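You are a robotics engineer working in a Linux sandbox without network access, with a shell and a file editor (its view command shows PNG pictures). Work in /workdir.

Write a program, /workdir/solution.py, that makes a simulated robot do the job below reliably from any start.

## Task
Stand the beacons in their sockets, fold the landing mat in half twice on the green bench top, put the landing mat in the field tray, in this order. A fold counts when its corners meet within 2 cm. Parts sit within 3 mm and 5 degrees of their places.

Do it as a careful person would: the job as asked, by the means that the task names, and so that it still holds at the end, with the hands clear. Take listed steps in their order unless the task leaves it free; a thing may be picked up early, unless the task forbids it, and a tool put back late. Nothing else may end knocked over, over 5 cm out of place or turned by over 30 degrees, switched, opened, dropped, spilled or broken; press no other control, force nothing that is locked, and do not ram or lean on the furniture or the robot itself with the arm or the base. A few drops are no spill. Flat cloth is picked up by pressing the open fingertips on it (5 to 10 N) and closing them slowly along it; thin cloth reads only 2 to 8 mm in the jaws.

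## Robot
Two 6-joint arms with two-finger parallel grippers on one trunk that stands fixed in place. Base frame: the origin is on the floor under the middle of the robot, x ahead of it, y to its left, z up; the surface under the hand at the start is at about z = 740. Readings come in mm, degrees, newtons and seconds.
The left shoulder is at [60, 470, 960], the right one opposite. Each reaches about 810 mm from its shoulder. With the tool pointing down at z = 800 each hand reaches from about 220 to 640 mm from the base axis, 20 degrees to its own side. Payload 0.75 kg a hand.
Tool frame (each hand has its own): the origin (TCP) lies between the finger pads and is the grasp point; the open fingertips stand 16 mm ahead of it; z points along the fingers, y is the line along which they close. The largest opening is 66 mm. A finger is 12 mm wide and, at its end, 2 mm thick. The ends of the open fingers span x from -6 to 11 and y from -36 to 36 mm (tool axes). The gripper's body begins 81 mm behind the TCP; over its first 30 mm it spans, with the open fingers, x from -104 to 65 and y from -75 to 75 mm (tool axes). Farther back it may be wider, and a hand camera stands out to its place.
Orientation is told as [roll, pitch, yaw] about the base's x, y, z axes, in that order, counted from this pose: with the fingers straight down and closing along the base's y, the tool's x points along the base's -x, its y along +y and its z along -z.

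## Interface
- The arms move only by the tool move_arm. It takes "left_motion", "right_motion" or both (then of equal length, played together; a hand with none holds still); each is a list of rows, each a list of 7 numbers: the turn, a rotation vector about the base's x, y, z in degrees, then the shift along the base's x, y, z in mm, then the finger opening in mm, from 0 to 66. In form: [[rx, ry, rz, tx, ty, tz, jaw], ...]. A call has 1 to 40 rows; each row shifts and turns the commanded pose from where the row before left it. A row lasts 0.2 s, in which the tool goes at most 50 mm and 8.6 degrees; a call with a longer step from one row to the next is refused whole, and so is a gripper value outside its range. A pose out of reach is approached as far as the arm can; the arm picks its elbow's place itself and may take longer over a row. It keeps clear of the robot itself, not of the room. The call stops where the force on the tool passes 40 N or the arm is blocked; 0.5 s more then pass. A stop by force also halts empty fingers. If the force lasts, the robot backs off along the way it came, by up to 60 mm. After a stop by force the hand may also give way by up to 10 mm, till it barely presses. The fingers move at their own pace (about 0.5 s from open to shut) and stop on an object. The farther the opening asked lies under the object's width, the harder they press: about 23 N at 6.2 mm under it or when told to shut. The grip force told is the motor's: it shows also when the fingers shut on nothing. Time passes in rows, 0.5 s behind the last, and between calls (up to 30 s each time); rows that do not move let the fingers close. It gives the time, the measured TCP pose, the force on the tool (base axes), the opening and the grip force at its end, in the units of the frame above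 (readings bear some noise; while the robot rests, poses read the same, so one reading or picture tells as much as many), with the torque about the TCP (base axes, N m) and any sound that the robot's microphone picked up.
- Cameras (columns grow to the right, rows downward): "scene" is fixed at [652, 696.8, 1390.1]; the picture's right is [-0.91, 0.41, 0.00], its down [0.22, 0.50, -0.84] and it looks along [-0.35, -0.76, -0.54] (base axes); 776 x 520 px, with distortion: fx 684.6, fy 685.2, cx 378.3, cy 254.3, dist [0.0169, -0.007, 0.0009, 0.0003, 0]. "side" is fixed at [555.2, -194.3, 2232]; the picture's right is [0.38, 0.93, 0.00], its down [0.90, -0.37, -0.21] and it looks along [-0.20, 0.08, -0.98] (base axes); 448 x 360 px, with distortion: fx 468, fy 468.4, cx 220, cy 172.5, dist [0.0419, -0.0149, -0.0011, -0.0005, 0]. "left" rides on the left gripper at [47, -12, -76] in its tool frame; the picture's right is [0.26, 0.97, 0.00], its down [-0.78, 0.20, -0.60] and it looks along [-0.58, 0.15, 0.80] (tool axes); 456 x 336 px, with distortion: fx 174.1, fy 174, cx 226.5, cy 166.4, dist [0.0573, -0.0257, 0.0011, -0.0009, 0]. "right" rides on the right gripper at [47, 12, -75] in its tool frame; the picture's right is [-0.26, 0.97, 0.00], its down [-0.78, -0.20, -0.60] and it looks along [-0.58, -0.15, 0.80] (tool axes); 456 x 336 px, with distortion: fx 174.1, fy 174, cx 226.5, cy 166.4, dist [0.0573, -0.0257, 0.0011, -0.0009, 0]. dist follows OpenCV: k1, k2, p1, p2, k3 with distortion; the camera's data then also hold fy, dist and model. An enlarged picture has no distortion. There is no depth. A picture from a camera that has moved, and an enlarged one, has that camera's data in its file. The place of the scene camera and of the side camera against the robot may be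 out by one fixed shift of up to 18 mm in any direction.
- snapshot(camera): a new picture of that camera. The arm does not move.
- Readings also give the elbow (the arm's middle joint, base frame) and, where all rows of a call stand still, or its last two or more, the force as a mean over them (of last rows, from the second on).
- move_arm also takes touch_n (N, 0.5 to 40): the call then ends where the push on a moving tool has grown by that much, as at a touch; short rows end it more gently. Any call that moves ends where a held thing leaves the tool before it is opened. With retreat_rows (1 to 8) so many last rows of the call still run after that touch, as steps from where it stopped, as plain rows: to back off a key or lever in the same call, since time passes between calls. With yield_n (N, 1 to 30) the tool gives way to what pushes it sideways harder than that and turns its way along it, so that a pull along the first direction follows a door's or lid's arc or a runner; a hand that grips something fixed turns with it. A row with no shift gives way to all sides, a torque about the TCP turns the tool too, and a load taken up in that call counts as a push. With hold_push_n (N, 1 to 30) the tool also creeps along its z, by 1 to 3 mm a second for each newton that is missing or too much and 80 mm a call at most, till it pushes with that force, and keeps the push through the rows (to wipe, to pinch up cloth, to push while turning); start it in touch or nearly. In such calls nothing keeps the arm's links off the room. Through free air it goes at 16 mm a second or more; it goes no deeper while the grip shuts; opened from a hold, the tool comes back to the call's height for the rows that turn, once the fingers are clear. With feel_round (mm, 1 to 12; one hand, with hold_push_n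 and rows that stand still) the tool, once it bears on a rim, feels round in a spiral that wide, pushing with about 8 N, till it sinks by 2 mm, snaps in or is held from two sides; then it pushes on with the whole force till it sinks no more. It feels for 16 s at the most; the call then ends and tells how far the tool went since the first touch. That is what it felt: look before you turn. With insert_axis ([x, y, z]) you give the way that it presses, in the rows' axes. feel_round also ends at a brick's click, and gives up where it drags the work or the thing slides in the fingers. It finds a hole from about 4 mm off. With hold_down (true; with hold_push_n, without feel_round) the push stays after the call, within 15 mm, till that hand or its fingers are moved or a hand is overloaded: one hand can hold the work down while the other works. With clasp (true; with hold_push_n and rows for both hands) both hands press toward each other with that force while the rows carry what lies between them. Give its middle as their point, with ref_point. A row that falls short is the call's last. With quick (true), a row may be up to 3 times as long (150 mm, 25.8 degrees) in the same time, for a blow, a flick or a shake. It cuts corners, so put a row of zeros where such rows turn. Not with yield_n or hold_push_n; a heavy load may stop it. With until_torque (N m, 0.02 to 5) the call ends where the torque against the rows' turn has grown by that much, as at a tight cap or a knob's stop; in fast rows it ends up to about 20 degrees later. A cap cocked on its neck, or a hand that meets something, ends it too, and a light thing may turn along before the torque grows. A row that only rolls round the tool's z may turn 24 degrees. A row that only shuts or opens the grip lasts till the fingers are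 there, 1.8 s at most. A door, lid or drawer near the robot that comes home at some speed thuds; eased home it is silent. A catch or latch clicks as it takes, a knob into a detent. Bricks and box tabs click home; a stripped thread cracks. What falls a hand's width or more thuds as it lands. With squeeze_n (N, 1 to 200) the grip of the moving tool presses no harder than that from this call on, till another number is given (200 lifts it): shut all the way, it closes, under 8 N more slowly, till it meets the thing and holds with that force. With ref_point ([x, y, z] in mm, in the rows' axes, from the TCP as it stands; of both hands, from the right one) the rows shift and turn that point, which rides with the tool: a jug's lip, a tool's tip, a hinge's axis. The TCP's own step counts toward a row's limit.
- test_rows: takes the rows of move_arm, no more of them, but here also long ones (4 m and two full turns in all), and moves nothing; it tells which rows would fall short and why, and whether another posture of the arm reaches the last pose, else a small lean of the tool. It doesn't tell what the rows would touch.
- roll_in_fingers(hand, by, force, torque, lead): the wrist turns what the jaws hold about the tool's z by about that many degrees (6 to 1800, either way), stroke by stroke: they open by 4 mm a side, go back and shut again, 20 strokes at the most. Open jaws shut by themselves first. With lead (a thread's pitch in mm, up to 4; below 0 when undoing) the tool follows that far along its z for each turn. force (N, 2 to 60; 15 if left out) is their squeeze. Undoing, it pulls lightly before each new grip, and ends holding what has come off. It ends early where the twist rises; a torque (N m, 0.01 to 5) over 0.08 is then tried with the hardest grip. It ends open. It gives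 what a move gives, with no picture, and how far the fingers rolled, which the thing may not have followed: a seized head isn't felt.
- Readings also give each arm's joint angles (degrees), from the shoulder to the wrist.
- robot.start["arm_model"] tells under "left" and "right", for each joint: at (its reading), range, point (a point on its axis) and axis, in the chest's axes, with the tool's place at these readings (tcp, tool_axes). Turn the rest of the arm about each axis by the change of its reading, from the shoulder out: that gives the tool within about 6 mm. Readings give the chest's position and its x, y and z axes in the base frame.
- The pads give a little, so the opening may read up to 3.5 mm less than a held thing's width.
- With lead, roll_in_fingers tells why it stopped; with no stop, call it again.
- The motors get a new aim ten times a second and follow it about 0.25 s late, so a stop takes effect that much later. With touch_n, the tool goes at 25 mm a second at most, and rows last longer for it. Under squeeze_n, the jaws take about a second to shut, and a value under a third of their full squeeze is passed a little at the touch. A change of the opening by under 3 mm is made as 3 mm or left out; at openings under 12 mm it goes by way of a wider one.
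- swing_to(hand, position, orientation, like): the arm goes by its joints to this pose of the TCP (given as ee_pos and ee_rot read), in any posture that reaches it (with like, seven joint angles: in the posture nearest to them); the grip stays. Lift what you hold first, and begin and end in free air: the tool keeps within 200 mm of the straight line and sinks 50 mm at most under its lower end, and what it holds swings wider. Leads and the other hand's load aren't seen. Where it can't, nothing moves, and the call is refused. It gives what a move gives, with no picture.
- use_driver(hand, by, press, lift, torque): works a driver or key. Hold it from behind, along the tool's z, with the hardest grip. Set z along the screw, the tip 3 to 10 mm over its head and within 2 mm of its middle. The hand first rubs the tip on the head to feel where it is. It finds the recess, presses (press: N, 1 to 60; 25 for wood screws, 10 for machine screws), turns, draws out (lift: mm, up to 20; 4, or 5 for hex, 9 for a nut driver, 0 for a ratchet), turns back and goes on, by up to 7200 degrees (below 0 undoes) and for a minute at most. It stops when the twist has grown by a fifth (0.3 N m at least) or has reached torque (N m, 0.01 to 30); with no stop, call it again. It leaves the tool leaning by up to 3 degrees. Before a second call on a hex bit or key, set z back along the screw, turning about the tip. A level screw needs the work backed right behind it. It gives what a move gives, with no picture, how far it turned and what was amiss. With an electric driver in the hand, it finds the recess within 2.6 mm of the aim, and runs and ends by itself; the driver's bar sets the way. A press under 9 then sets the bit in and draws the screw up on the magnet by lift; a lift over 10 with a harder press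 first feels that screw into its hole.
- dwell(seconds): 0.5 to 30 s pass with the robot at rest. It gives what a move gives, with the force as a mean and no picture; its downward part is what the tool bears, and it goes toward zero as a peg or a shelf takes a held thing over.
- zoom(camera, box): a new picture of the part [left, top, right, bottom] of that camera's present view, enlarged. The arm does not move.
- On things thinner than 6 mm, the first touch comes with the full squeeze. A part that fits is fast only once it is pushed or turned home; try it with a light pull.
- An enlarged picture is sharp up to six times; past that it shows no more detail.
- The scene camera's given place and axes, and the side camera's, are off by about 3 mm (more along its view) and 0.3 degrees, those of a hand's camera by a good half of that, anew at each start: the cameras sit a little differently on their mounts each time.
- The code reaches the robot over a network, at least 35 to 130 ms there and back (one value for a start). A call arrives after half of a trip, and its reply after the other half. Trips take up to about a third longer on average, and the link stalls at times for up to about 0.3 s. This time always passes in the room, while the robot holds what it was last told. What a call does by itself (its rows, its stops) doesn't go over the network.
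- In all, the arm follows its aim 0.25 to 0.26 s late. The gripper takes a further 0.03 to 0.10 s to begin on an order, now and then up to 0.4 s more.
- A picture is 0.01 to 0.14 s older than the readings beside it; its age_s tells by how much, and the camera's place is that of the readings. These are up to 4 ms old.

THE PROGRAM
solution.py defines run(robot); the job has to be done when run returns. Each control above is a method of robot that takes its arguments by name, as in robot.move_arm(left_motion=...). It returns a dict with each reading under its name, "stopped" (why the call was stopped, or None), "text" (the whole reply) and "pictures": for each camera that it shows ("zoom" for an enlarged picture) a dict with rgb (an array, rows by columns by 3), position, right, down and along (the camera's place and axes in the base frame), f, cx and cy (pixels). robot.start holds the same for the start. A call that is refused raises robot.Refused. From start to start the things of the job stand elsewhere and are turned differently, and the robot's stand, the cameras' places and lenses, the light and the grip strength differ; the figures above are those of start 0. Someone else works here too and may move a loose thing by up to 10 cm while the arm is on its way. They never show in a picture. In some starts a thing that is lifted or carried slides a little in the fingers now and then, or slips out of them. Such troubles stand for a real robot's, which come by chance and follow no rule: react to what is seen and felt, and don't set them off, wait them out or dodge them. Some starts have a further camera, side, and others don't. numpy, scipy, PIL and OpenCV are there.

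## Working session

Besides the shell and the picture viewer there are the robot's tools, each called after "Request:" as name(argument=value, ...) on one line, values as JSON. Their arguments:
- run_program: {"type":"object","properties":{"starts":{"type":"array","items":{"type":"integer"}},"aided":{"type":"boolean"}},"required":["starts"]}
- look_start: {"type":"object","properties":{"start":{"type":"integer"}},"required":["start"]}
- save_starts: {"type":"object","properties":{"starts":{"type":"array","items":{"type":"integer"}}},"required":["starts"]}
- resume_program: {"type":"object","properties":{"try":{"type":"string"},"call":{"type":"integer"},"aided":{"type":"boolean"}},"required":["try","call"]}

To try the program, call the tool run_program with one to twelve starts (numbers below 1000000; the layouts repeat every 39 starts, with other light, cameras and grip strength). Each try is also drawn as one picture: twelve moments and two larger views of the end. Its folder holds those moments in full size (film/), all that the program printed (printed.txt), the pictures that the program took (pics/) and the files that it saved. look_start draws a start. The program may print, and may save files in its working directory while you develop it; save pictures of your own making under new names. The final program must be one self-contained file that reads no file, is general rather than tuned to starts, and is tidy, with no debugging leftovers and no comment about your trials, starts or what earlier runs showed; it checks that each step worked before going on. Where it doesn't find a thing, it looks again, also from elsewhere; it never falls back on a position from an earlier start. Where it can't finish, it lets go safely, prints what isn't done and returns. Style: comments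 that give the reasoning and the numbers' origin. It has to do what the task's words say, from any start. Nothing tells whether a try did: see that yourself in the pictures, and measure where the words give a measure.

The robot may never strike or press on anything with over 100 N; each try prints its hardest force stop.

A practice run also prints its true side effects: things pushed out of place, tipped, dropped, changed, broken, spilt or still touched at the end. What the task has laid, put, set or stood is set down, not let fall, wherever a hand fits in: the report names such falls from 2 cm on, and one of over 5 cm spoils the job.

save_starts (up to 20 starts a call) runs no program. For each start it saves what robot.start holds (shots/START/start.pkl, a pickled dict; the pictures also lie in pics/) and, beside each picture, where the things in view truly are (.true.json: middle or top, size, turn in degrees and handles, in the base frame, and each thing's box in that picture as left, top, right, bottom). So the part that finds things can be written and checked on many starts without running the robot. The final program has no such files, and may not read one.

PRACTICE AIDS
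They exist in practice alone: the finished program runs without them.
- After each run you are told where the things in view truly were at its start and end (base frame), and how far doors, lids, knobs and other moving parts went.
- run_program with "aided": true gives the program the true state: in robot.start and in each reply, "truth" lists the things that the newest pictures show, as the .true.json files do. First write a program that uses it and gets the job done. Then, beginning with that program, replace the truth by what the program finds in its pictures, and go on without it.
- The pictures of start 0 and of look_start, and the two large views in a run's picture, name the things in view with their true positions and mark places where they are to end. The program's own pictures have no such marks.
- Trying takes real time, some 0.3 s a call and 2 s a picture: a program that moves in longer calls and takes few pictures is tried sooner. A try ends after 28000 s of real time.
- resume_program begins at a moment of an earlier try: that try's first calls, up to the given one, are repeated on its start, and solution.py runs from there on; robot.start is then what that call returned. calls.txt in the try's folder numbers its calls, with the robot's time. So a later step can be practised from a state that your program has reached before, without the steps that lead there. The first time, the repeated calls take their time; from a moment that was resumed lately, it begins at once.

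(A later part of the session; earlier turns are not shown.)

```bash
cd /workdir; cp src/60_fold.py dev/old_60_044.py; for s in 1 17 3 6 7 20 11 14 16 19 24 33; do echo "== s$s"; grep -hE "^(VAR|BEACONS|HALF|F1 |FOLD1|F2 holds|LIFT|DRAWN|  rel B|F2=|L1=|IN=|L2=|L3=|TROUBLE|GAVE)" runs/044_start$s/log.txt | sed -E 's/ tips \[\[2[34].*//' | cut -c1-170;  grep -hE "^(  DOWN|  SHUT)" runs/044_start$s/log.txt | head -2 | cut -c1-140; done
```

```text
== s1
VAR 3
BEACONS done 100.3
HALF [[565, 240, 131], [561, -112, 120], [302, -105, 14], [306, 234, 3]] tips [[559, 231, 120], [560, -97, 124]] far 338 open 0.71
F1 [[308, 217, 4], [306, -107, 1], [302, -104, 0], [319, 232, 0]]
FOLD1 err [-11, -15, 4] [4, -3, 1] open 0.43
F2 holds [[321, -102], [446, -113]] [24, -8] gap 21 spare [14, 37] stand 40
LIFT [[314, 196, 5], [316, -90, 24], [310, -90, 18], [314, 193, 1]] tips [[330, -86, 17], [443, -83, 17]] far 283 open 0.36
DRAWN [[301, 43, 4], [314, -187, 142], [308, -190, 137], [301, 38, 0]] tips [[330, -185, 134], [447, -167, 153]] far 265 open 0.29
  rel B [[3, -2, 8], [12, -11, 16], [7, -10, 10], [-3, -14, 1]] tips [[27, -6, 11], [139, -1, 10]]
F2= [[-2, 0, 7], [8, 12, 12], [2, -1, 13], [-8, -12, 1]] at [311, 41] spread 31 flat 29 open 0.2
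  rel B [[3, -2, 7], [13, 10, 12], [7, -3, 13], [-3, -14, 1]]
L1= [[1, 1, 11], [4, 7, 14], [-3, 2, 20], [-2, -9, 1]] at [314, 49] spread 22 flat 17 open 0.18
L2= [[-2, -4, 10], [0, 4, 12], [-10, 2, 17], [11, -1, 0]] at [315, 46] spread 27 flat 21 open 0.17
IN= [[12, 19, 12], [-5, -1, 17], [-20, -13, 12], [13, -4, 5]] at [347, -388] spread 46 flat 46 open 0.16
L3= [[-4, 4, 6], [0, 1, 18], [-13, -3, 15], [18, -2, 5]] at [343, -389] spread 33 flat 31 open 0.15
  DOWN [[-17, 303, 5], [-23, -26, 1], [-23, -23, 0], [-8, 316, 1]] tips [326, -84, 0] spread 342
  SHUT 2.7 [[-25, 280, 5], [-15, -4, 7], [-20, -4, 1], [-24, 279, 0]] tips [331, -85, 0] spread 284
== s17
VAR 12
TROUBLE the beacon is not in the fingers
BEACONS done 185.8
HALF [[563, 243, 123], [558, -113, 140], [322, -116, 11], [322, 216, 0]] tips [[560, 232, 120], [557, -97, 122]] far 331 open 0.66
F1 [[334, 211, 11], [312, -111, 8], [316, -115, 0], [333, 219, 0]]
FOLD1 err [1, -8, 11] [-4, 4, 8] open 0.42
F2 holds [[337, -110], [455, -114]] [40, 0] gap 43 spare [7, 53] stand 39
LIFT [[330, 175, 5], [321, -89, 25], [324, -96, 14], [331, 180, 0]] tips [[344, -90, 20], [453, -87, 18]] far 275 open 0.35
DRAWN [[300, -4, 5], [328, -189, 174], [331, -201, 170], [303, -1, 1]] tips [[350, -187, 165], [457, -169, 152]] far 262 open 0.25
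  rel B [[5, 17, 5], [-3, -4, 15], [0, -11, 6], [8, 14, 0]] tips [[22, -6, 12], [129, 10, 12]]
F2= [[4, 7, 1], [-5, -1, 8], [-4, -11, 17], [6, 4, 0]] at [295, -12] spread 25 flat 20 open 0.19
  rel B [[6, 17, 1], [-3, 9, 8], [-2, -1, 17], [8, 14, 0]]
L1= [[1, 14, 9], [-6, 3, 25], [-10, -17, 28], [14, 1, 0]] at [288, -14] spread 41 flat 33 open 0.17
L2= [[7, 19, 12], [-12, -7, 15], [-8, -16, 27], [12, 5, 0]] at [285, -20] spread 41 flat 38 open 0.16
IN= [[8, 15, 20], [-13, 5, 12], [-10, -23, 30], [14, 3, 5]] at [364, -398] spread 43 flat 42 open 0.15
L3= [[8, 17, 16], [-12, 1, 15], [-8, -21, 29], [13, 2, 9]] at [361, -403] spread 43 flat 41 open 0.15
  DOWN [[-9, 302, 10], [-27, -22, 1], [-25, -27, 0], [-8, 309, 0]] tips [342, -90, 0] spread 337
  SHUT 2.4 [[-24, 268, 5], [-24, 2, 3], [-21, -7, 0], [-24, 275, 0]] tips [344, -90, 0] spread 282
== s3
VAR 3
BEACONS done 106.2
HALF [[562, 240, 133], [558, -107, 129], [316, -94, 18], [331, 200, 16]] tips [[560, 232, 121], [557, -98, 128]] far 294 open 0.62
F1 [[335, 202, 11], [304, -98, 5], [294, -100, 12], [339, 218, 13]]
FOLD1 err [-4, -16, -2] [10, 2, -7] open 0.38
F2 holds [[318, -99], [441, -116]] [24, -8] gap 21 spare [24, 43] stand 37
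LIFT [[331, 178, 7], [308, -77, 28], [318, -122, 11], [329, 188, 11]] tips [[326, -74, 16], [441, -85, 18]] far 310 open 0.35
DRAWN [[320, 13, 6], [302, -186, 152], [415, -264, 89], [319, 15, 7]] tips [[319, -185, 141], [437, -182, 158]] far 306 open 0.25
  rel B [[1, 2, 7], [8, -10, 18], [45, -105, 30], [-1, -2, 8]] tips [[25, -6, 6], [133, -24, 0]]
F2= [[-10, 28, 7], [-3, 29, 17], [25, -80, 24], [-11, 23, 7]] at [328, -15] spread 115 flat 114 open 0.17
  rel B [[1, 4, 7], [8, 5, 17], [36, -104, 24], [0, -1, 7]]
  DOWN [[13, 282, 10], [-16, -22, 2], [-30, -23, 0], [15, 295, 12]] tips [323, -78, 0] spread 321
  SHUT 45.5 [[6, 275, 8], [-18, -24, 7], [-25, -30, 2], [9, 288, 11]] tips [326, -77, 0] spread 320
== s6
VAR 12
BEACONS done 109.9
HALF [[563, 241, 123], [554, -111, 144], [312, -105, 0], [338, 209, 0]] tips [[560, 228, 118], [557, -95, 125]] far 315 open 0.64
F1 [[352, 214, 10], [287, -104, 2], [283, -100, 0], [359, 234, 0]]
FOLD1 err [-6, -20, 10] [4, -4, 2] open 0.41
F2 holds [[309, -99], [430, -115]] [16, -20] gap 22 spare [21, 21] stand 41
LIFT [[356, 178, 11], [303, -83, 19], [296, -81, 20], [359, 197, 0]] tips [[315, -84, 20], [432, -82, 20]] far 286 open 0.32
DRAWN [[339, 22, 13], [290, -184, 136], [282, -182, 136], [344, 40, 0]] tips [[304, -182, 135], [419, -170, 154]] far 267 open 0.25
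  rel B [[-2, -11, 13], [15, -13, 8], [7, -10, 9], [1, 3, 0]] tips [[27, -10, 12], [135, -48, 21]]
F2= [[-9, -4, 12], [11, -4, 7], [4, -2, 6], [-7, 10, 0]] at [349, 22] spread 24 flat 23 open 0.17
  rel B [[1, -10, 12], [21, -10, 7], [14, -8, 6], [3, 4, 0]]
L1= [[-9, 0, 12], [3, 0, 5], [-2, 0, 5], [7, 1, 0]] at [357, 23] spread 20 flat 16 open 0.16
IN= [[-8, -2, 14], [8, 10, 6], [-7, -10, 17], [8, 3, 5]] at [360, -417] spread 27 flat 25 open 0.15
L3= [[-5, 1, 14], [8, 13, 9], [-11, -14, 10], [8, -1, 5]] at [358, -423] spread 33 flat 32 open 0.14
  DOWN [[36, 298, 10], [-20, -30, 0], [-27, -20, 0], [41, 316, 0]] tips [314, -86, 0] spread 352
  SHUT 1.9 [[34, 266, 11], [-13, 2, 0], [-20, 3, 0], [35, 286, 0]] tips [316, -84, 0] spread 289
== s7
VAR 3
BEACONS done 110.3
HALF [[560, 242, 122], [562, -111, 125], [328, -122, 15], [323, 223, 6]] tips [[558, 231, 115], [558, -99, 123]] far 345 open 0.68
F1 [[324, 211, 7], [338, -122, 1], [327, -123, 0], [337, 225, 0]]
FOLD1 err [-13, -14, 7] [11, 1, 1] open 0.45
F2 holds [[343, -118], [461, -123]] [40, 0] gap 42 spare [-4, 55] stand 44
LIFT [[324, 177, 8], [343, -99, 19], [334, -110, 0], [338, 189, 0]] tips [[347, -84, 18], [462, -91, 19]] far 298 open 0.38
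DRAWN [[312, 11, 0], [340, -207, 145], [422, -224, 60], [349, 37, 0]] tips [[351, -188, 146], [469, -179, 153]] far 278 open 0.32
  rel B [[-6, -15, 0], [18, -21, 5], [29, -61, 19], [31, 9, 1]] tips [[26, -6, 14], [136, 9, 6]]
F2= [[-17, -3, 1], [0, -7, 12], [-4, -10, 5], [21, 20, 0]] at [324, 6] spread 45 flat 45 open 0.21
  rel B [[-7, -17, 1], [10, -21, 12], [6, -24, 5], [31, 6, 0]]
L1= [[-6, 7, 2], [-14, -9, 19], [0, -7, 11], [20, 9, 0]] at [326, 13] spread 43 flat 39 open 0.2
L2= [[-3, 3, 2], [-16, 0, 12], [0, -8, 9], [20, 5, 1]] at [328, 18] spread 38 flat 36 open 0.2
IN= [[-1, 6, 4], [-16, 4, 18], [-7, -18, 16], [25, 8, 4]] at [351, -404] spread 44 flat 41 open 0.18
L3= [[0, 5, 4], [-16, 7, 18], [-6, -16, 15], [22, 5, 4]] at [352, -401] spread 41 flat 38 open 0.17
  DOWN [[-21, 298, 8], [-6, -41, 1], [-17, -41, 0], [-8, 310, 0]] tips [345, -85, 0] spread 351
  SHUT 1.9 [[-27, 264, 6], [-5, -15, 1], [-15, -15, 0], [-12, 276, 0]] tips [347, -84, 0] spread 291
== s20
VAR 12
TROUBLE the beacon is no longer where it stood
BEACONS done 159.9
HALF [[563, 238, 124], [553, -119, 119], [312, -108, 0], [319, 228, 16]] tips [[560, 232, 116], [558, -101, 123]] far 336 open 0.67
F1 [[326, 214, 13], [325, -113, 2], [317, -108, 0], [326, 226, 9]]
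FOLD1 err [0, -12, 4] [8, -5, 2] open 0.44
F2 holds [[340, -105], [466, -109]] [40, 0] gap 49 spare [11, 42] stand 42
LIFT [[321, 177, 13], [334, -94, 34], [329, -99, 24], [319, 185, 6]] tips [[353, -94, 18], [466, -76, 19]] far 285 open 0.34
DRAWN [[320, 23, 13], [340, -179, 153], [334, -191, 146], [318, 27, 8]] tips [[355, -183, 135], [470, -151, 154]] far 257 open 0.27
  rel B [[6, 7, 3], [11, -3, 29], [5, -9, 16], [-5, 3, 4]] tips [[30, -6, 12], [142, 0, 6]]
F2= [[3, -7, 4], [5, 13, 6], [0, 3, 13], [-7, -10, 5]] at [324, 26] spread 26 flat 26 open 0.2
  rel B [[4, 3, 4], [6, 23, 6], [1, 13, 13], [-6, 0, 5]]
L1= [[0, -6, 5], [3, 8, 0], [-2, 7, 20], [0, -8, 2]] at [324, 28] spread 24 flat 16 open 0.2
L2= [[-2, -9, 6], [4, 5, 0], [0, 13, 20], [-2, -10, 2]] at [324, 29] spread 29 flat 23 open 0.19
IN= [[6, 4, 4], [14, 21, 4], [-24, -12, 20], [4, -12, 6]] at [340, -436] spread 52 flat 50 open 0.18
L3= [[5, 2, 4], [9, 16, 4], [-17, -3, 16], [4, -14, 6]] at [339, -435] spread 34 flat 32 open 0.19
  DOWN [[-21, 310, 14], [-21, -21, 0], [-26, -17, 0], [-23, 321, 8]] tips [348, -95, 0] spread 342
  SHUT 1.9 [[-39, 273, 12], [-21, 0, 17], [-24, -4, 8], [-40, 282, 5]] tips [353, -94, 1] spread 286
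== s11
VAR 3
BEACONS done 95.9
HALF [[562, 241, 125], [557, -112, 122], [289, -107, 1], [323, 215, 30]] tips [[561, 235, 120], [558, -98, 125]] far 324 open 0.71
F1 [[334, 212, 11], [281, -107, 1], [277, -111, 0], [337, 230, 4]]
FOLD1 err [-3, -18, 7] [4, 4, 1] open 0.44
F2 holds [[298, -107], [424, -126]] [20, -12] gap 22 spare [20, 52] stand 23
LIFT [[338, 192, 15], [295, -87, 32], [286, -128, 6], [334, 195, 11]] tips [[310, -89, 17], [427, -100, 18]] far 326 open 0.39
DRAWN [[331, 47, 9], [290, -180, 149], [301, -243, 126], [326, 49, 1]] tips [[303, -184, 137], [420, -183, 153]] far 319 open 0.31
  rel B [[-2, 1, 6], [10, -5, 21], [45, -103, 12], [-6, -6, 0]]
F2= [[-8, 27, 4], [4, 32, 20], [16, -80, 10], [-11, 20, 0]] at [339, 7] spread 113 flat 113 open 0.18
  rel B [[3, 1, 4], [15, 6, 20], [27, -106, 10], [0, -6, 0]]
  DOWN [[31, 309, 14], [-28, -16, 2], [-30, -22, 2], [30, 319, 8]] tips [308, -90, 0] spread 346
  SHUT 54.0 [[26, 305, 14], [-27, -20, 4], [-30, -25, 3], [24, 314, 8]] tips [310, -89, 0] spread 343
== s14
VAR 12
BEACONS done 98.0
HALF [[559, 238, 125], [562, -116, 123], [308, -127, 10], [293, 206, 0]] tips [[560, 234, 119], [559, -101, 125]] far 333 open 0.71
F1 [[298, 195, 7], [315, -139, 0], [300, -130, 0], [306, 206, 0]]
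FOLD1 err [-8, -11, 7] [15, -9, 0] open 0.44
F2 holds [[327, -124], [451, -127]] [36, 0] gap 39 spare [-7, 65] stand 31
TROUBLE a hand did not get to the mat
F2 holds [[326, -123], [452, -121]] [36, 0] gap 40 spare [-6, 60] stand 30
TROUBLE a hand did not get to the mat
F2 holds [[326, -122], [452, -117]] [36, 0] gap 41 spare [-5, 58] stand 30
GAVE UP a hand did not get to the mat
== s16
VAR 3
BEACONS done 109.2
HALF [[556, 236, 132], [561, -112, 123], [319, -116, 2], [316, 206, 0]] tips [[557, 233, 118], [558, -99, 124]] far 321 open 0.67
F1 [[335, 200, 16], [317, -126, 0], [300, -123, 0], [342, 215, 10]]
FOLD1 err [-7, -15, 6] [17, -3, 0] open 0.42
F2 holds [[326, -120], [443, -134]] [40, 0] gap 43 spare [9, 74] stand 28
LIFT [[328, 169, 12], [338, -125, 56], [312, -107, 18], [334, 179, 7]] tips [[329, -105, 17], [447, -108, 17]] far 286 open 0.37
DRAWN [[317, 33, 12], [332, -167, 170], [308, -192, 138], [320, 43, 1]] tips [[328, -186, 138], [444, -176, 151]] far 271 open 0.3
  rel B [[8, -4, 13], [47, -4, 51], [12, -11, 13], [4, -1, 1]] tips [[29, -7, 11], [144, -3, 11]]
F2= [[-10, -11, 9], [26, 34, 12], [-5, -13, 12], [-10, -9, 0]] at [327, 40] spread 58 flat 58 open 0.21
  rel B [[4, -3, 9], [40, 42, 12], [9, -5, 12], [4, -1, 0]]
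L1= [[-7, -9, 10], [16, 26, 4], [-7, -11, 2], [-3, -6, 0]] at [323, 37] spread 43 flat 43 open 0.2
L2= [[-6, -9, 10], [11, 23, 3], [-5, -9, 2], [-1, -6, 0]] at [321, 35] spread 36 flat 35 open 0.2
IN= [[-7, -8, 12], [17, 21, 7], [-11, -6, 6], [0, -7, 5]] at [363, -398] spread 39 flat 39 open 0.18
L3= [[-4, -8, 12], [7, 17, 12], [-8, -3, 7], [5, -7, 5]] at [353, -402] spread 27 flat 27 open 0.18
  DOWN [[12, 303, 16], [-6, -25, 0], [-22, -21, 0], [18, 317, 12]] tips [325, -103, 0] spread 343
  SHUT 1.8 [[-7, 275, 14], [8, -23, 38], [-18, -2, 1], [-2, 286, 8]] tips [330, -105, 0] spread 310
== s19
VAR 12
BEACONS done 111.1
HALF [[561, 241, 126], [562, -118, 123], [298, -118, 0], [315, 209, 25]] tips [[559, 232, 118], [559, -99, 126]] far 328 open 0.71
F1 [[338, 203, 18], [277, -136, 0], [274, -130, 0], [330, 211, 13]]
FOLD1 err [8, -8, 5] [3, -6, 0] open 0.44
F2 holds [[298, -129], [422, -141]] [32, 0] gap 31 spare [9, 93] stand 8
LIFT [[328, 160, 25], [300, -109, 16], [288, -101, 21], [321, 170, 13]] tips [[302, -105, 21], [427, -109, 19]] far 272 open 0.35
DRAWN [[287, 17, 9], [298, -198, 155], [286, -190, 158], [283, 19, 3]] tips [[299, -189, 157], [424, -174, 152]] far 260 open 0.27
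  rel B [[5, 9, 2], [16, -8, 8], [3, 0, 12], [-5, 3, 3]] tips [[17, -6, 9], [137, -16, 0]]
F2= [[0, -2, 0], [15, 13, 25], [-3, -5, 12], [-12, -7, 0]] at [294, 21] spread 42 flat 34 open 0.2
  rel B [[8, 9, 0], [23, 24, 25], [5, 6, 12], [-4, 4, 0]]
L1= [[6, 5, 1], [4, -2, 21], [-7, -3, 12], [-3, 1, 0]] at [298, 23] spread 22 flat 16 open 0.17
L2= [[8, 6, 1], [2, -2, 23], [-12, -6, 9], [2, 3, 0]] at [300, 21] spread 25 flat 23 open 0.17
IN= [[10, 8, 5], [3, 0, 28], [-12, -10, 9], [-1, 1, 5]] at [371, -408] spread 29 flat 28 open 0.15
L3= [[6, 6, 5], [5, 1, 28], [-10, -8, 10], [-1, 1, 5]] at [370, -408] spread 25 flat 21 open 0.15
  DOWN [[35, 307, 21], [-21, -30, 2], [-21, -27, 0], [27, 315, 13]] tips [299, -108, 0] spread 349
  SHUT 2.1 [[20, 273, 15], [-3, -6, 0], [-14, 4, 0], [13, 280, 13]] tips [302, -105, 0] spread 286
== s24
VAR 3
BEACONS done 145.0
HALF [[561, 243, 123], [555, -112, 148], [320, -122, 9], [316, 221, 15]] tips [[559, 234, 121], [559, -98, 127]] far 343 open 0.69
F1 [[337, 212, 4], [300, -122, 7], [305, -127, 6], [334, 224, 0]]
FOLD1 err [3, -12, 4] [-5, 5, 1] open 0.44
F2 holds [[325, -122], [454, -129]] [40, 0] gap 52 spare [4, 63] stand 27
TROUBLE a hand did not get to the mat
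F2 holds [[328, -123], [454, -126]] [40, 0] gap 50 spare [2, 61] stand 30
TROUBLE a hand did not get to the mat
F2 holds [[328, -123], [454, -126]] [40, 0] gap 50 spare [2, 61] stand 30
GAVE UP a hand did not get to the mat
== s33
VAR 12
BEACONS done 100.8
HALF [[559, 240, 120], [562, -112, 125], [322, -122, 0], [323, 206, 4]] tips [[559, 231, 120], [561, -99, 128]] far 328 open 0.65
F1 [[367, 187, 5], [299, -131, 2], [294, -131, 0], [358, 205, 0]]
FOLD1 err [9, -18, 5] [5, 0, 2] open 0.4
F2 holds [[314, -134], [429, -152]] [40, 0] gap 42 spare [13, 94] stand 17
LIFT [[359, 154, 5], [313, -113, 23], [315, -131, 5], [350, 170, 1]] tips [[347, -111, 15], [429, -122, 18]] far 303 open 0.34
DRAWN [[342, 28, 4], [304, -188, 151], [395, -237, 73], [341, 48, 1]] tips [[338, -186, 139], [423, -183, 152]] far 299 open 0.27
  rel B [[-16, -17, 1], [-9, -10, 19], [93, -116, 42], [-9, -2, 2]] tips [[27, -10, 11], [107, -29, 9]]
F2= [[-27, 17, 3], [-18, 40, 8], [70, -88, 39], [-26, 32, 2]] at [362, 11] spread 157 flat 154 open 0.17
  rel B [[-11, -18, 3], [-2, 5, 8], [85, -122, 39], [-10, -3, 2]]
  DOWN [[19, 301, 5], [-43, -26, 0], [-48, -25, 0], [10, 317, 1]] tips [345, -114, 0] spread 347
  SHUT 45.4 [[13, 292, 5], [-40, -21, 1], [-40, -25, 0], [3, 308, 1]] tips [346, -114, 0] spread 336
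```

```bash
cd /workdir && for s in 1 17 6 7 20 16 19; do echo "== s$s"; grep -hE "^(F2=|L1=|IN=|L2=|L3=|S[0-9]=)" runs/044_start$s/log.txt | cut -c1-120; done; for s in 3 11 33; do grep -B4 -m1 "^  SHUT" runs/044_start$s/log.txt | cut -c1-330; done; grep -h "N$\|force on\|blocked" runs/044_start{6,16,17}/log.txt | cut -c1-250
```

```text
== s1
F2= [[-2, 0, 7], [8, 12, 12], [2, -1, 13], [-8, -12, 1]] at [311, 41] spread 31 flat 29 open 0.2
L1= [[1, 1, 11], [4, 7, 14], [-3, 2, 20], [-2, -9, 1]] at [314, 49] spread 22 flat 17 open 0.18
L2= [[-2, -4, 10], [0, 4, 12], [-10, 2, 17], [11, -1, 0]] at [315, 46] spread 27 flat 21 open 0.17
S0= [[-3, -6, 9], [0, 3, 13], [-10, 3, 19], [13, -1, 0]] at [308, 21] spread 30 flat 23 open 0.15
S1= [[4, 8, 12], [-3, 0, 14], [-14, -13, 19], [14, 5, 2]] at [327, -146] spread 37 flat 33 open 0.15
S2= [[10, 20, 16], [-4, 1, 21], [-18, -17, 26], [13, -4, 6]] at [346, -393] spread 48 flat 47 open 0.15
IN= [[12, 19, 12], [-5, -1, 17], [-20, -13, 12], [13, -4, 5]] at [347, -388] spread 46 flat 46 open 0.16
L3= [[-4, 4, 6], [0, 1, 18], [-13, -3, 15], [18, -2, 5]] at [343, -389] spread 33 flat 31 open 0.15
== s17
F2= [[4, 7, 1], [-5, -1, 8], [-4, -11, 17], [6, 4, 0]] at [295, -12] spread 25 flat 20 open 0.19
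L1= [[1, 14, 9], [-6, 3, 25], [-10, -17, 28], [14, 1, 0]] at [288, -14] spread 41 flat 33 open 0.17
L2= [[7, 19, 12], [-12, -7, 15], [-8, -16, 27], [12, 5, 0]] at [285, -20] spread 41 flat 38 open 0.16
S0= [[5, 20, 11], [-10, -9, 15], [-6, -19, 26], [12, 8, 5]] at [287, -37] spread 42 flat 40 open 0.15
S1= [[6, 18, 10], [-12, -3, 2], [-9, -20, 28], [14, 5, 2]] at [323, -151] spread 44 flat 40 open 0.14
S2= [[6, 16, 19], [-12, 4, 11], [-8, -23, 32], [15, 3, 7]] at [363, -399] spread 44 flat 42 open 0.15
IN= [[8, 15, 20], [-13, 5, 12], [-10, -23, 30], [14, 3, 5]] at [364, -398] spread 43 flat 42 open 0.15
L3= [[8, 17, 16], [-12, 1, 15], [-8, -21, 29], [13, 2, 9]] at [361, -403] spread 43 flat 41 open 0.15
== s6
F2= [[-9, -4, 12], [11, -4, 7], [4, -2, 6], [-7, 10, 0]] at [349, 22] spread 24 flat 23 open 0.17
L1= [[-9, 0, 12], [3, 0, 5], [-2, 0, 5], [7, 1, 0]] at [357, 23] spread 20 flat 16 open 0.16
S0= [[-7, -1, 13], [2, -1, 7], [-5, -4, 7], [11, 6, 1]] at [349, -5] spread 23 flat 19 open 0.13
S1= [[-10, -6, 9], [13, 13, 3], [-7, -6, 14], [4, -1, 2]] at [355, -162] spread 30 flat 30 open 0.12
S2= [[-10, -3, 13], [9, 11, 7], [-8, -11, 16], [9, 3, 6]] at [360, -417] spread 29 flat 27 open 0.14
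IN= [[-8, -2, 14], [8, 10, 6], [-7, -10, 17], [8, 3, 5]] at [360, -417] spread 27 flat 25 open 0.15
L3= [[-5, 1, 14], [8, 13, 9], [-11, -14, 10], [8, -1, 5]] at [358, -423] spread 33 flat 32 open 0.14
== s7
F2= [[-17, -3, 1], [0, -7, 12], [-4, -10, 5], [21, 20, 0]] at [324, 6] spread 45 flat 45 open 0.21
L1= [[-6, 7, 2], [-14, -9, 19], [0, -7, 11], [20, 9, 0]] at [326, 13] spread 43 flat 39 open 0.2
L2= [[-3, 3, 2], [-16, 0, 12], [0, -8, 9], [20, 5, 1]] at [328, 18] spread 38 flat 36 open 0.2
S0= [[-5, 4, 1], [-16, -3, 14], [1, -11, 12], [21, 10, 1]] at [325, -13] spread 41 flat 39 open 0.17
S1= [[3, 9, 1], [-18, -3, 15], [-6, -16, 14], [22, 11, 2]] at [344, -151] spread 44 flat 42 open 0.15
S2= [[-1, 6, 5], [-16, 5, 18], [-7, -19, 18], [25, 8, 4]] at [351, -405] spread 44 flat 42 open 0.17
IN= [[-1, 6, 4], [-16, 4, 18], [-7, -18, 16], [25, 8, 4]] at [351, -404] spread 44 flat 41 open 0.18
L3= [[0, 5, 4], [-16, 7, 18], [-6, -16, 15], [22, 5, 4]] at [352, -401] spread 41 flat 38 open 0.17
== s20
F2= [[3, -7, 4], [5, 13, 6], [0, 3, 13], [-7, -10, 5]] at [324, 26] spread 26 flat 26 open 0.2
L1= [[0, -6, 5], [3, 8, 0], [-2, 7, 20], [0, -8, 2]] at [324, 28] spread 24 flat 16 open 0.2
L2= [[-2, -9, 6], [4, 5, 0], [0, 13, 20], [-2, -10, 2]] at [324, 29] spread 29 flat 23 open 0.19
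S0= [[1, -7, 3], [4, 12, 0], [-7, 2, 22], [1, -8, 0]] at [318, 0] spread 27 flat 20 open 0.17
S1= [[4, -5, 3], [9, 22, 0], [-17, -7, 11], [5, -9, 0]] at [337, -192] spread 41 flat 39 open 0.16
S2= [[5, 4, 4], [14, 22, 4], [-23, -15, 21], [4, -12, 6]] at [341, -436] spread 55 flat 52 open 0.18
IN= [[6, 4, 4], [14, 21, 4], [-24, -12, 20], [4, -12, 6]] at [340, -436] spread 52 flat 50 open 0.18
L3= [[5, 2, 4], [9, 16, 4], [-17, -3, 16], [4, -14, 6]] at [339, -435] spread 34 flat 32 open 0.19
== s16
F2= [[-10, -11, 9], [26, 34, 12], [-5, -13, 12], [-10, -9, 0]] at [327, 40] spread 58 flat 58 open 0.21
L1= [[-7, -9, 10], [16, 26, 4], [-7, -11, 2], [-3, -6, 0]] at [323, 37] spread 43 flat 43 open 0.2
L2= [[-6, -9, 10], [11, 23, 3], [-5, -9, 2], [-1, -6, 0]] at [321, 35] spread 36 flat 35 open 0.2
S0= [[-5, -7, 11], [12, 22, 3], [-6, -10, 2], [0, -5, 1]] at [327, 15] spread 37 flat 37 open 0.17
S1= [[-8, -9, 12], [12, 22, 4], [-7, -9, 1], [2, -3, 1]] at [345, -144] spread 38 flat 37 open 0.17
S2= [[-10, -8, 14], [19, 22, 7], [-10, -7, 8], [2, -7, 5]] at [362, -399] spread 42 flat 42 open 0.18
IN= [[-7, -8, 12], [17, 21, 7], [-11, -6, 6], [0, -7, 5]] at [363, -398] spread 39 flat 39 open 0.18
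L3= [[-4, -8, 12], [7, 17, 12], [-8, -3, 7], [5, -7, 5]] at [353, -402] spread 27 flat 27 open 0.18
== s19
F2= [[0, -2, 0], [15, 13, 25], [-3, -5, 12], [-12, -7, 0]] at [294, 21] spread 42 flat 34 open 0.2
L1= [[6, 5, 1], [4, -2, 21], [-7, -3, 12], [-3, 1, 0]] at [298, 23] spread 22 flat 16 open 0.17
L2= [[8, 6, 1], [2, -2, 23], [-12, -6, 9], [2, 3, 0]] at [300, 21] spread 25 flat 23 open 0.17
S0= [[11, 8, 1], [-2, -4, 22], [-12, -10, 6], [2, 6, 1]] at [298, -2] spread 30 flat 29 open 0.14
S1= [[10, 8, 1], [-2, 2, 24], [-9, -13, 6], [0, 2, 1]] at [330, -151] spread 29 flat 28 open 0.13
S2= [[9, 8, 5], [3, 1, 29], [-12, -11, 9], [0, 2, 6]] at [370, -408] spread 29 flat 28 open 0.14
IN= [[10, 8, 5], [3, 0, 28], [-12, -10, 9], [-1, 1, 5]] at [371, -408] spread 29 flat 28 open 0.15
L3= [[6, 6, 5], [5, 1, 28], [-10, -8, 10], [-1, 1, 5]] at [370, -408] spread 25 flat 21 open 0.15
  DOWN [[13, 282, 10], [-16, -22, 2], [-30, -23, 0], [15, 295, 12]] tips [323, -78, 0] spread 321
  TEXT 30 rows: left joints allow a turn about the tool's z of: [130.0, -90.0] / right joints allow a turn about the tool's z of: [120.0, -220.0] / stops so far: 1 / stopped in row 12 (right hand): the held thing left the tool; the commanded pose is now the measured one
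 198 t=212 l [319.6,-75.9,754.9] [-1.2,-25.0,-5.9] F[-1,1,2] o45.5 g0 | r [443.1,-85.6,755.7] [1.7,7.4,-5.9] F[4,4,2] o45.4 g0 hold_push_n stopped in row 12 (right hand): the held thing left the tool; the commanded pose is now the measured one 
  TRUE mat [[335, 203, 748], [311, -95, 747], [304, -101, 742], [338, 216, 751]] top 784.0 open 0.38
  SHUT 45.5 [[6, 275, 8], [-18, -24, 7], [-25, -30, 2], [9, 288, 11]] tips [326, -77, 0] spread 320
  DOWN [[31, 309, 14], [-28, -16, 2], [-30, -22, 2], [30, 319, 8]] tips [308, -90, 0] spread 346
  TEXT 30 rows: left joints allow a turn about the tool's z of: [120.0, -100.0] / right joints allow a turn about the tool's z of: [120.0, -220.0] / stopped in row 6 (right hand): the held thing left the tool; the commanded pose is now the measured one
 191 t=191 l [304.8,-88.4,755.3] [-0.8,-21.3,-7.8] F[0,-2,2] o54.0 g0 | r [432.1,-99.9,755.9] [0.5,11.5,-8.3] F[-3,-3,2] o55.4 g0 hold_push_n stopped in row 6 (right hand): the held thing left the tool; the commanded pose is now the measured one 
  TRUE mat [[335, 216, 754], [283, -109, 744], [280, -114, 743], [333, 225, 748]] top 766.0 open 0.44
  SHUT 54.0 [[26, 305, 14], [-27, -20, 4], [-30, -25, 3], [24, 314, 8]] tips [310, -89, 0] spread 343
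  DOWN [[19, 301, 5], [-43, -26, 0], [-48, -25, 0], [10, 317, 1]] tips [345, -114, 0] spread 347
  TEXT 30 rows: left joints allow a turn about the tool's z of: [130.0, -90.0] / right joints allow a turn about the tool's z of: [120.0, -220.0] / stopped in row 11 (right hand): the held thing left the tool; the commanded pose is now the measured one
 202 t=225 l [335.6,-112.1,751.9] [1.1,-41.5,-12.3] F[-1,6,2] o45.4 g0 | r [430.8,-121.8,756.1] [1.1,-1.0,-11.4] F[3,3,3] o43.4 g0 hold_push_n stopped in row 11 (right hand): the held thing left the tool; the commanded pose is now the measured one 
  TRUE mat [[357, 183, 745], [303, -130, 741], [303, -134, 740], [347, 199, 741]] top 782.0 open 0.38
  SHUT 45.4 [[13, 292, 5], [-40, -21, 1], [-40, -25, 0], [3, 308, 1]] tips [346, -114, 0] spread 336
  TEXT 9 rows: left joints allow a turn about the tool's z of: [230.0, -110.0] / right joints allow a turn about the tool's z of: [130.0, -210.0] / stops so far: 1, the hardest at 43 N / stopped in row 6 (right hand): the force on the tool passed its
 223 t=241 l [333.2,-133.9,895.4] [-21.8,-19.1,-4.5] F[-7,14,0] o1.9 g19 | r [458.7,-154.7,884.0] [2.1,20.3,-10.0] F[12,9,0] o2.2 g18  stopped in row 6 (right hand): the force on the tool passed its limit at 43 N (the readings are from after the 
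  TEXT 6 rows: left joints allow a turn about the tool's z of: [230.0, -110.0] / right joints allow a turn about the tool's z of: [130.0, -210.0] / stops so far: 2, the hardest at 63 N / stopped in row 1 (right hand): the force on the tool passed its
 224 t=242 l [332.3,-134.7,889.5] [-21.9,-19.0,-4.5] F[5,-12,1] o1.9 g19 | r [456.6,-157.6,878.7] [1.4,20.6,-10.4] F[-4,-3,-1] o2.2 g19  stopped in row 1 (right hand): the force on the tool passed its limit at 63 N (the readings are from after the 
  TEXT 6 rows: left joints allow a turn about the tool's z of: [230.0, -120.0] / right joints allow a turn about the tool's z of: [130.0, -210.0] / stops so far: 3, the hardest at 78 N / stopped in row 4 (right hand): the force on the tool passed its
 225 t=243 l [343.9,-101.6,879.9] [-13.0,-17.6,-6.9] F[3,-4,0] o1.9 g19 | r [466.9,-134.1,887.8] [5.8,20.1,-9.2] F[8,6,2] o2.2 g19  stopped in row 4 (right hand): the force on the tool passed its limit at 78 N (the readings are from after the 
  TEXT 2 rows: right hand out of reach, approached as far as the arm can: row 2 (row 2: joint 2 at its end (1 is at the shoulder); short by 8.0 mm and 0.0 degrees) / left joints allow a turn about the tool's z of: [230.0, -120.0] / right joints allow
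  TEXT 1 rows: right hand out of reach, approached as far as the arm can: row 1 (row 1: joint 2 at its end (1 is at the shoulder); short by 16.0 mm and 0.0 degrees) / left joints allow a turn about the tool's z of: [230.0, -120.0] / right joints allo
  TEXT 1 rows: right hand out of reach, approached as far as the arm can: row 1 (row 1: joint 2 at its end (1 is at the shoulder); short by 14.0 mm and 0.0 degrees) / right joints allow a turn about the tool's z of: [170.0, -170.0] / stops so far: 3,
  TEXT 11 rows: right joints allow a turn about the tool's z of: [140.0, -210.0] / stops so far: 1, the hardest at 59 N / stopped in row 7 (right hand): the force on the tool passed its limit at 59 N (the readings are from after the stop); the comman
 311 t=327 r [401.1,-147.5,787.8] [1.0,-0.4,6.0] F[-6,-13,-1] o1.9 g18  stopped in row 7 (right hand): the force on the tool passed its limit at 59 N (the readings are from after the 
  TEXT 7 rows: right joints allow a turn about the tool's z of: [140.0, -210.0] / stops so far: 2, the hardest at 59 N / stopped in row 4 (right hand): the force on the tool passed its limit at 40 N (the readings are from after the stop); the command
 312 t=329 r [400.3,-164.1,782.9] [0.5,0.3,6.3] F[-7,-6,2] o1.9 g18  stopped in row 4 (right hand): the force on the tool passed its limit at 40 N (the readings are from after the 
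 114 t=117 r [269.9,-436.6,771.5] [0.8,32.0,-85.9] F[-2,-4,10] o52.1 g0  stopped in row 1 (right hand): the force on the tool passed its limit at 40 N (the readings are from after the 
  TEXT 1 rows: left hand out of reach, approached as far as the arm can: row 1 (row 1: joint 2 at its end (1 is at the shoulder); short by 8.0 mm and 0.0 degrees) / left joints allow a turn about the tool's z of: [140.0, -80.0] / right joints allow a
  TEXT 1 rows: left hand out of reach, approached as far as the arm can: row 1 (row 1: joint 2 at its end (1 is at the shoulder); short by 8.0 mm and 0.0 degrees) / left joints allow a turn about the tool's z of: [150.0, -80.0] / right joints allow a
  TEXT 1 rows: left hand out of reach, approached as far as the arm can: row 1 (row 1: joint 2 at its end (1 is at the shoulder); short by 10.0 mm and 0.0 degrees) / left joints allow a turn about the tool's z of: [150.0, -80.0] / right joints allow 
  TEXT 1 rows: left hand out of reach, approached as far as the arm can: row 1 (row 1: joint 2 at its end (1 is at the shoulder); short by 8.0 mm and 0.0 degrees) / left joints allow a turn about the tool's z of: [260.0, -80.0] / right joints allow a
  TEXT 13 rows: left hand out of reach, approached as far as the arm can: row 3 (row 3: joint 2 at its end (1 is at the shoulder); short by 0.0 mm and 0.0 degrees) / left joints allow a turn about the tool's z of: [0.0, -80.0] / right joints allow a 
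  TEXT 13 rows: left hand out of reach, approached as far as the arm can: row 2 (row 2: joint 2 at its end (1 is at the shoulder); short by 0.0 mm and 0.0 degrees) / left joints allow a turn about the tool's z of: [0.0, -80.0] / right joints allow a 
  TEXT 13 rows: left hand out of reach, approached as far as the arm can: row 2 (row 2: joint 2 at its end (1 is at the shoulder); short by 0.0 mm and 0.0 degrees) / left joints allow a turn about the tool's z of: [30.0, -80.0] / right joints allow a
```

```bash
cd /workdir && for s in 1 17 6 7 20 16 19; do echo "== s$s $(grep -h ^frame runs/044_start$s/log.txt)"; grep -hE "^(LINE|  L (down|shut|up))" runs/044_start$s/log.txt | cut -c1-120; done; python3 dev/kv.py 6 315 p0 runs/044_start{1,17,6,20,19,16}/k*_{F2,L1,IN,L3}.pkl
```

```text
== s1 frame [-3, -4] [-1, -5]
LINE 17 3 jaws 65 lean -15 uv [[7, 16, 7], [8, 0, 12], [3, 13, 13], [2, 28, 1]]
  L down [[7, 16, 6], [8, 0, 12], [3, 13, 13], [2, 28, 0]] tips [0, -5]
  L shut [[6, -1, 10], [3, -3, 15], [6, -2, 23], [5, -1, 0]]
  L up [[8, 6, 12], [10, -1, 14], [11, 9, 21], [3, 15, 1]]
LINE 17 3 jaws 63 lean -10 uv [[7, 5, 11], [9, -2, 14], [10, 7, 20], [2, 14, 1]]
  L down [[7, 5, 12], [9, -2, 14], [10, 8, 20], [2, 14, 1]] tips [1, -9]
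  L shut [[6, 0, 9], [5, -6, 12], [11, -2, 20], [-6, -2, 0]]
  L up [[3, 12, 9], [6, 4, 12], [11, 13, 18], [-5, -1, 0]]
LINE 20 3 jaws 65 lean 0 uv [[8, -21, 13], [5, 6, 18], [7, 25, 12], [-9, -5, 5]]
  L down [[8, -22, 12], [6, 3, 18], [8, 21, 12], [-9, -8, 6]] tips [-1, -2]
  L shut [[9, 2, 14], [4, 2, 18], [12, 2, 12], [-9, -6, 5]]
  L up [[11, 5, 8], [5, 5, 19], [11, 17, 16], [-9, -7, 5]]
== s17 frame [-6, 4] [-3, 6]
LINE 17 12 jaws 65 lean 0 uv [[14, -3, 1], [15, 9, 8], [7, 15, 17], [10, -3, 0]]
  L down [[16, -5, 1], [17, 4, 5], [7, 12, 16], [11, -6, 0]] tips [0, -4]
  L shut [[23, -1, 9], [17, 0, 26], [8, 5, 32], [7, -2, 0]]
  L up [[24, 1, 9], [22, 13, 25], [10, 31, 28], [6, 2, 0]]
LINE 17 3 jaws 57 lean 0 uv [[15, -9, 9], [12, 4, 25], [1, 21, 28], [-3, -9, 0]]
  L down [[15, -9, 9], [12, 5, 24], [1, 21, 28], [-2, -10, 0]] tips [1, -2]
  L shut [[13, 0, 15], [7, -4, 33], [0, -2, 31], [-2, -1, 1]]
  L up [[13, -10, 11], [10, 21, 14], [-2, 25, 28], [0, -4, 0]]
LINE 20 12 jaws 65 lean 0 uv [[17, -12, 20], [25, 10, 12], [3, 28, 30], [4, -8, 5]]
  L down [[17, -14, 20], [24, 8, 12], [3, 26, 30], [4, -9, 5]] tips [0, -1]
  L shut [[17, 2, 21], [22, 11, 15], [-1, 7, 31], [3, 5, 5]]
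  L up [[17, -7, 19], [20, 18, 16], [2, 30, 30], [4, -1, 9]]
== s6 frame [-10, 0] [-7, 1]
LINE 17 12 jaws 65 lean -5 uv [[7, 17, 12], [-4, 0, 7], [1, 5, 6], [17, 7, 0]]
  L down [[7, 14, 10], [-3, -2, 5], [2, 6, 6], [17, 7, 0]] tips [2, -6]
  L shut [[-4, -5, 10], [-2, -4, 4], [2, -1, 5], [5, -5, 0]]
  L up [[6, 8, 12], [-1, -2, 5], [2, 2, 5], [-3, -6, 0]]
LINE 20 12 jaws 65 lean 0 uv [[15, 8, 14], [16, -12, 6], [8, 12, 17], [10, -8, 5]]
  L down [[15, 7, 15], [16, -13, 6], [8, 11, 15], [10, -9, 5]] tips [-1, -1]
  L shut [[10, 4, 11], [5, 7, 13], [7, 10, 9], [7, 1, 7]]
  L up [[13, 9, 14], [15, -8, 9], [3, 23, 10], [3, 0, 5]]
== s7 frame [-3, -2] [4, 2]
LINE 17 3 jaws 65 lean 0 uv [[14, 20, 1], [-1, 11, 12], [-1, 16, 5], [2, -23, 0]]
  L down [[16, 16, 0], [3, 11, 13], [0, 14, 4], [1, -24, 0]] tips [2, -6]
  L shut [[17, -2, 4], [3, -1, 22], [3, -1, 13], [-3, -21, 1]]
  L up [[16, -2, 2], [11, 15, 19], [2, 4, 11], [-1, -21, 1]]
LINE 17 3 jaws 64 lean 0 uv [[6, 5, 2], [1, 22, 19], [-8, 11, 11], [-11, -15, 0]]
  L down [[6, 5, 2], [2, 21, 19], [-7, 10, 11], [-11, -15, 0]] tips [-1, -2]
  L shut [[1, -5, 1], [5, 2, 19], [-7, 2, 11], [-12, -16, 0]]
  L up [[3, 3, 2], [10, 14, 14], [-6, 6, 10], [-12, -16, 1]]
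LINE 20 3 jaws 65 lean 0 uv [[-4, 8, 4], [5, 20, 18], [-17, 29, 16], [-22, -12, 4]]
  L down [[-5, 7, 4], [5, 18, 18], [-17, 27, 15], [-22, -12, 4]] tips [-1, -1]
  L shut [[-8, 2, 4], [3, 4, 18], [-15, 21, 16], [-22, -10, 4]]
  L up [[-6, 5, 4], [7, 15, 18], [-15, 24, 15], [-22, -10, 4]]
== s20 frame [3, -7] [3, -5]
LINE 17 12 jaws 65 lean -10 uv [[-6, 20, 4], [6, 4, 6], [3, 15, 13], [-2, 29, 5]]
  L down [[-4, 17, 4], [12, -5, 7], [9, 5, 13], [0, 24, 4]] tips [3, -8]
  L shut [[-3, 19, 6], [1, 2, 6], [6, 4, 29], [-4, 20, 3]]
  L up [[-3, 20, 5], [6, 9, 0], [8, 12, 20], [-4, 22, 2]]
LINE 17 3 jaws 65 lean -15 uv [[-6, 22, 5], [2, 10, 0], [5, 15, 20], [-7, 24, 2]]
  L down [[-6, 22, 5], [3, 10, 0], [5, 15, 20], [-7, 24, 2]] tips [1, -4]
  L shut [[-6, 22, 6], [-2, 5, 2], [9, 6, 19], [-6, 24, 3]]
  L up [[-6, 22, 5], [0, 11, 0], [9, 8, 20], [-6, 24, 2]]
LINE 20 12 jaws 65 lean 0 uv [[-6, 0, 4], [1, -17, 4], [3, 32, 18], [-17, 12, 6]]
  L down [[-6, 0, 4], [1, -17, 4], [4, 30, 18], [-17, 12, 6]] tips [0, 0]
  L shut [[-5, 2, 6], [-9, -4, 5], [2, 7, 16], [-16, 14, 7]]
  L up [[-4, 3, 4], [1, -10, 4], [7, 21, 16], [-16, 14, 5]]
== s16 frame [-5, -7] [-2, -3]
LINE 17 3 jaws 65 lean -20 uv [[-1, 30, 9], [10, -27, 12], [-5, 28, 12], [1, 29, 0]]
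  L down [[-4, 25, 5], [11, -36, 4], [-4, 25, 9], [1, 28, 0]] tips [3, -8]
  L shut [[1, 33, 8], [9, -1, 1], [2, 28, 6], [-1, 27, 0]]
  L up [[-1, 32, 11], [11, -8, 4], [-2, 33, 2], [-1, 27, 0]]
LINE 17 3 jaws 65 lean -20 uv [[-6, 31, 10], [6, -9, 4], [-7, 32, 2], [-6, 26, 0]]
  L down [[-7, 30, 9], [6, -9, 4], [-8, 32, 1], [-6, 26, 1]] tips [-1, -2]
  L shut [[-9, 29, 8], [5, -7, 3], [-7, 32, 1], [-6, 26, 0]]
  L up [[-5, 33, 11], [8, 1, 3], [-7, 32, 3], [-7, 27, 1]]
LINE 20 3 jaws 65 lean 0 uv [[-1, 14, 13], [4, -24, 7], [2, 15, 6], [-6, 7, 5]]
  L down [[-3, 11, 14], [3, -27, 6], [2, 12, 7], [-6, 5, 5]] tips [-2, -4]
  L shut [[-2, 18, 12], [6, 5, 5], [0, 8, 5], [-6, 14, 4]]
  L up [[0, 20, 12], [12, -4, 12], [6, 20, 7], [-5, 13, 4]]
== s19 frame [-3, 4] [-5, 7]
LINE 17 12 jaws 65 lean 0 uv [[3, 13, 0], [5, -8, 25], [2, 18, 12], [6, 26, 0]]
  L down [[2, 10, 1], [-7, -15, 20], [3, 16, 10], [6, 25, 0]] tips [-1, -5]
  L shut [[2, -7, 1], [-2, -5, 19], [2, 1, 11], [5, 2, 0]]
  L up [[4, 0, 1], [-1, 5, 21], [5, 15, 13], [5, 9, 0]]
LINE 17 3 jaws 60 lean 0 uv [[-1, -5, 1], [-4, 2, 21], [2, 11, 12], [2, 4, 0]]
  L down [[-1, -6, 1], [-5, 1, 21], [3, 9, 11], [1, 5, 0]] tips [-1, -2]
  L shut [[-3, -1, 1], [-6, -2, 22], [0, -1, 13], [-3, -1, 0]]
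  L up [[-3, -7, 1], [-6, 2, 23], [1, 16, 9], [-2, 0, 0]]
LINE 20 12 jaws 65 lean 0 uv [[-5, -14, 5], [-7, -3, 28], [-5, 13, 9], [-3, -1, 5]]
  L down [[-6, -14, 5], [-8, -6, 29], [-5, 12, 11], [-4, -2, 5]] tips [0, 0]
  L shut [[-5, -2, 5], [-7, -3, 29], [-4, 7, 10], [-4, 1, 6]]
  L up [[-4, -9, 5], [-6, -5, 28], [-4, 13, 10], [-3, 0, 5]]
```

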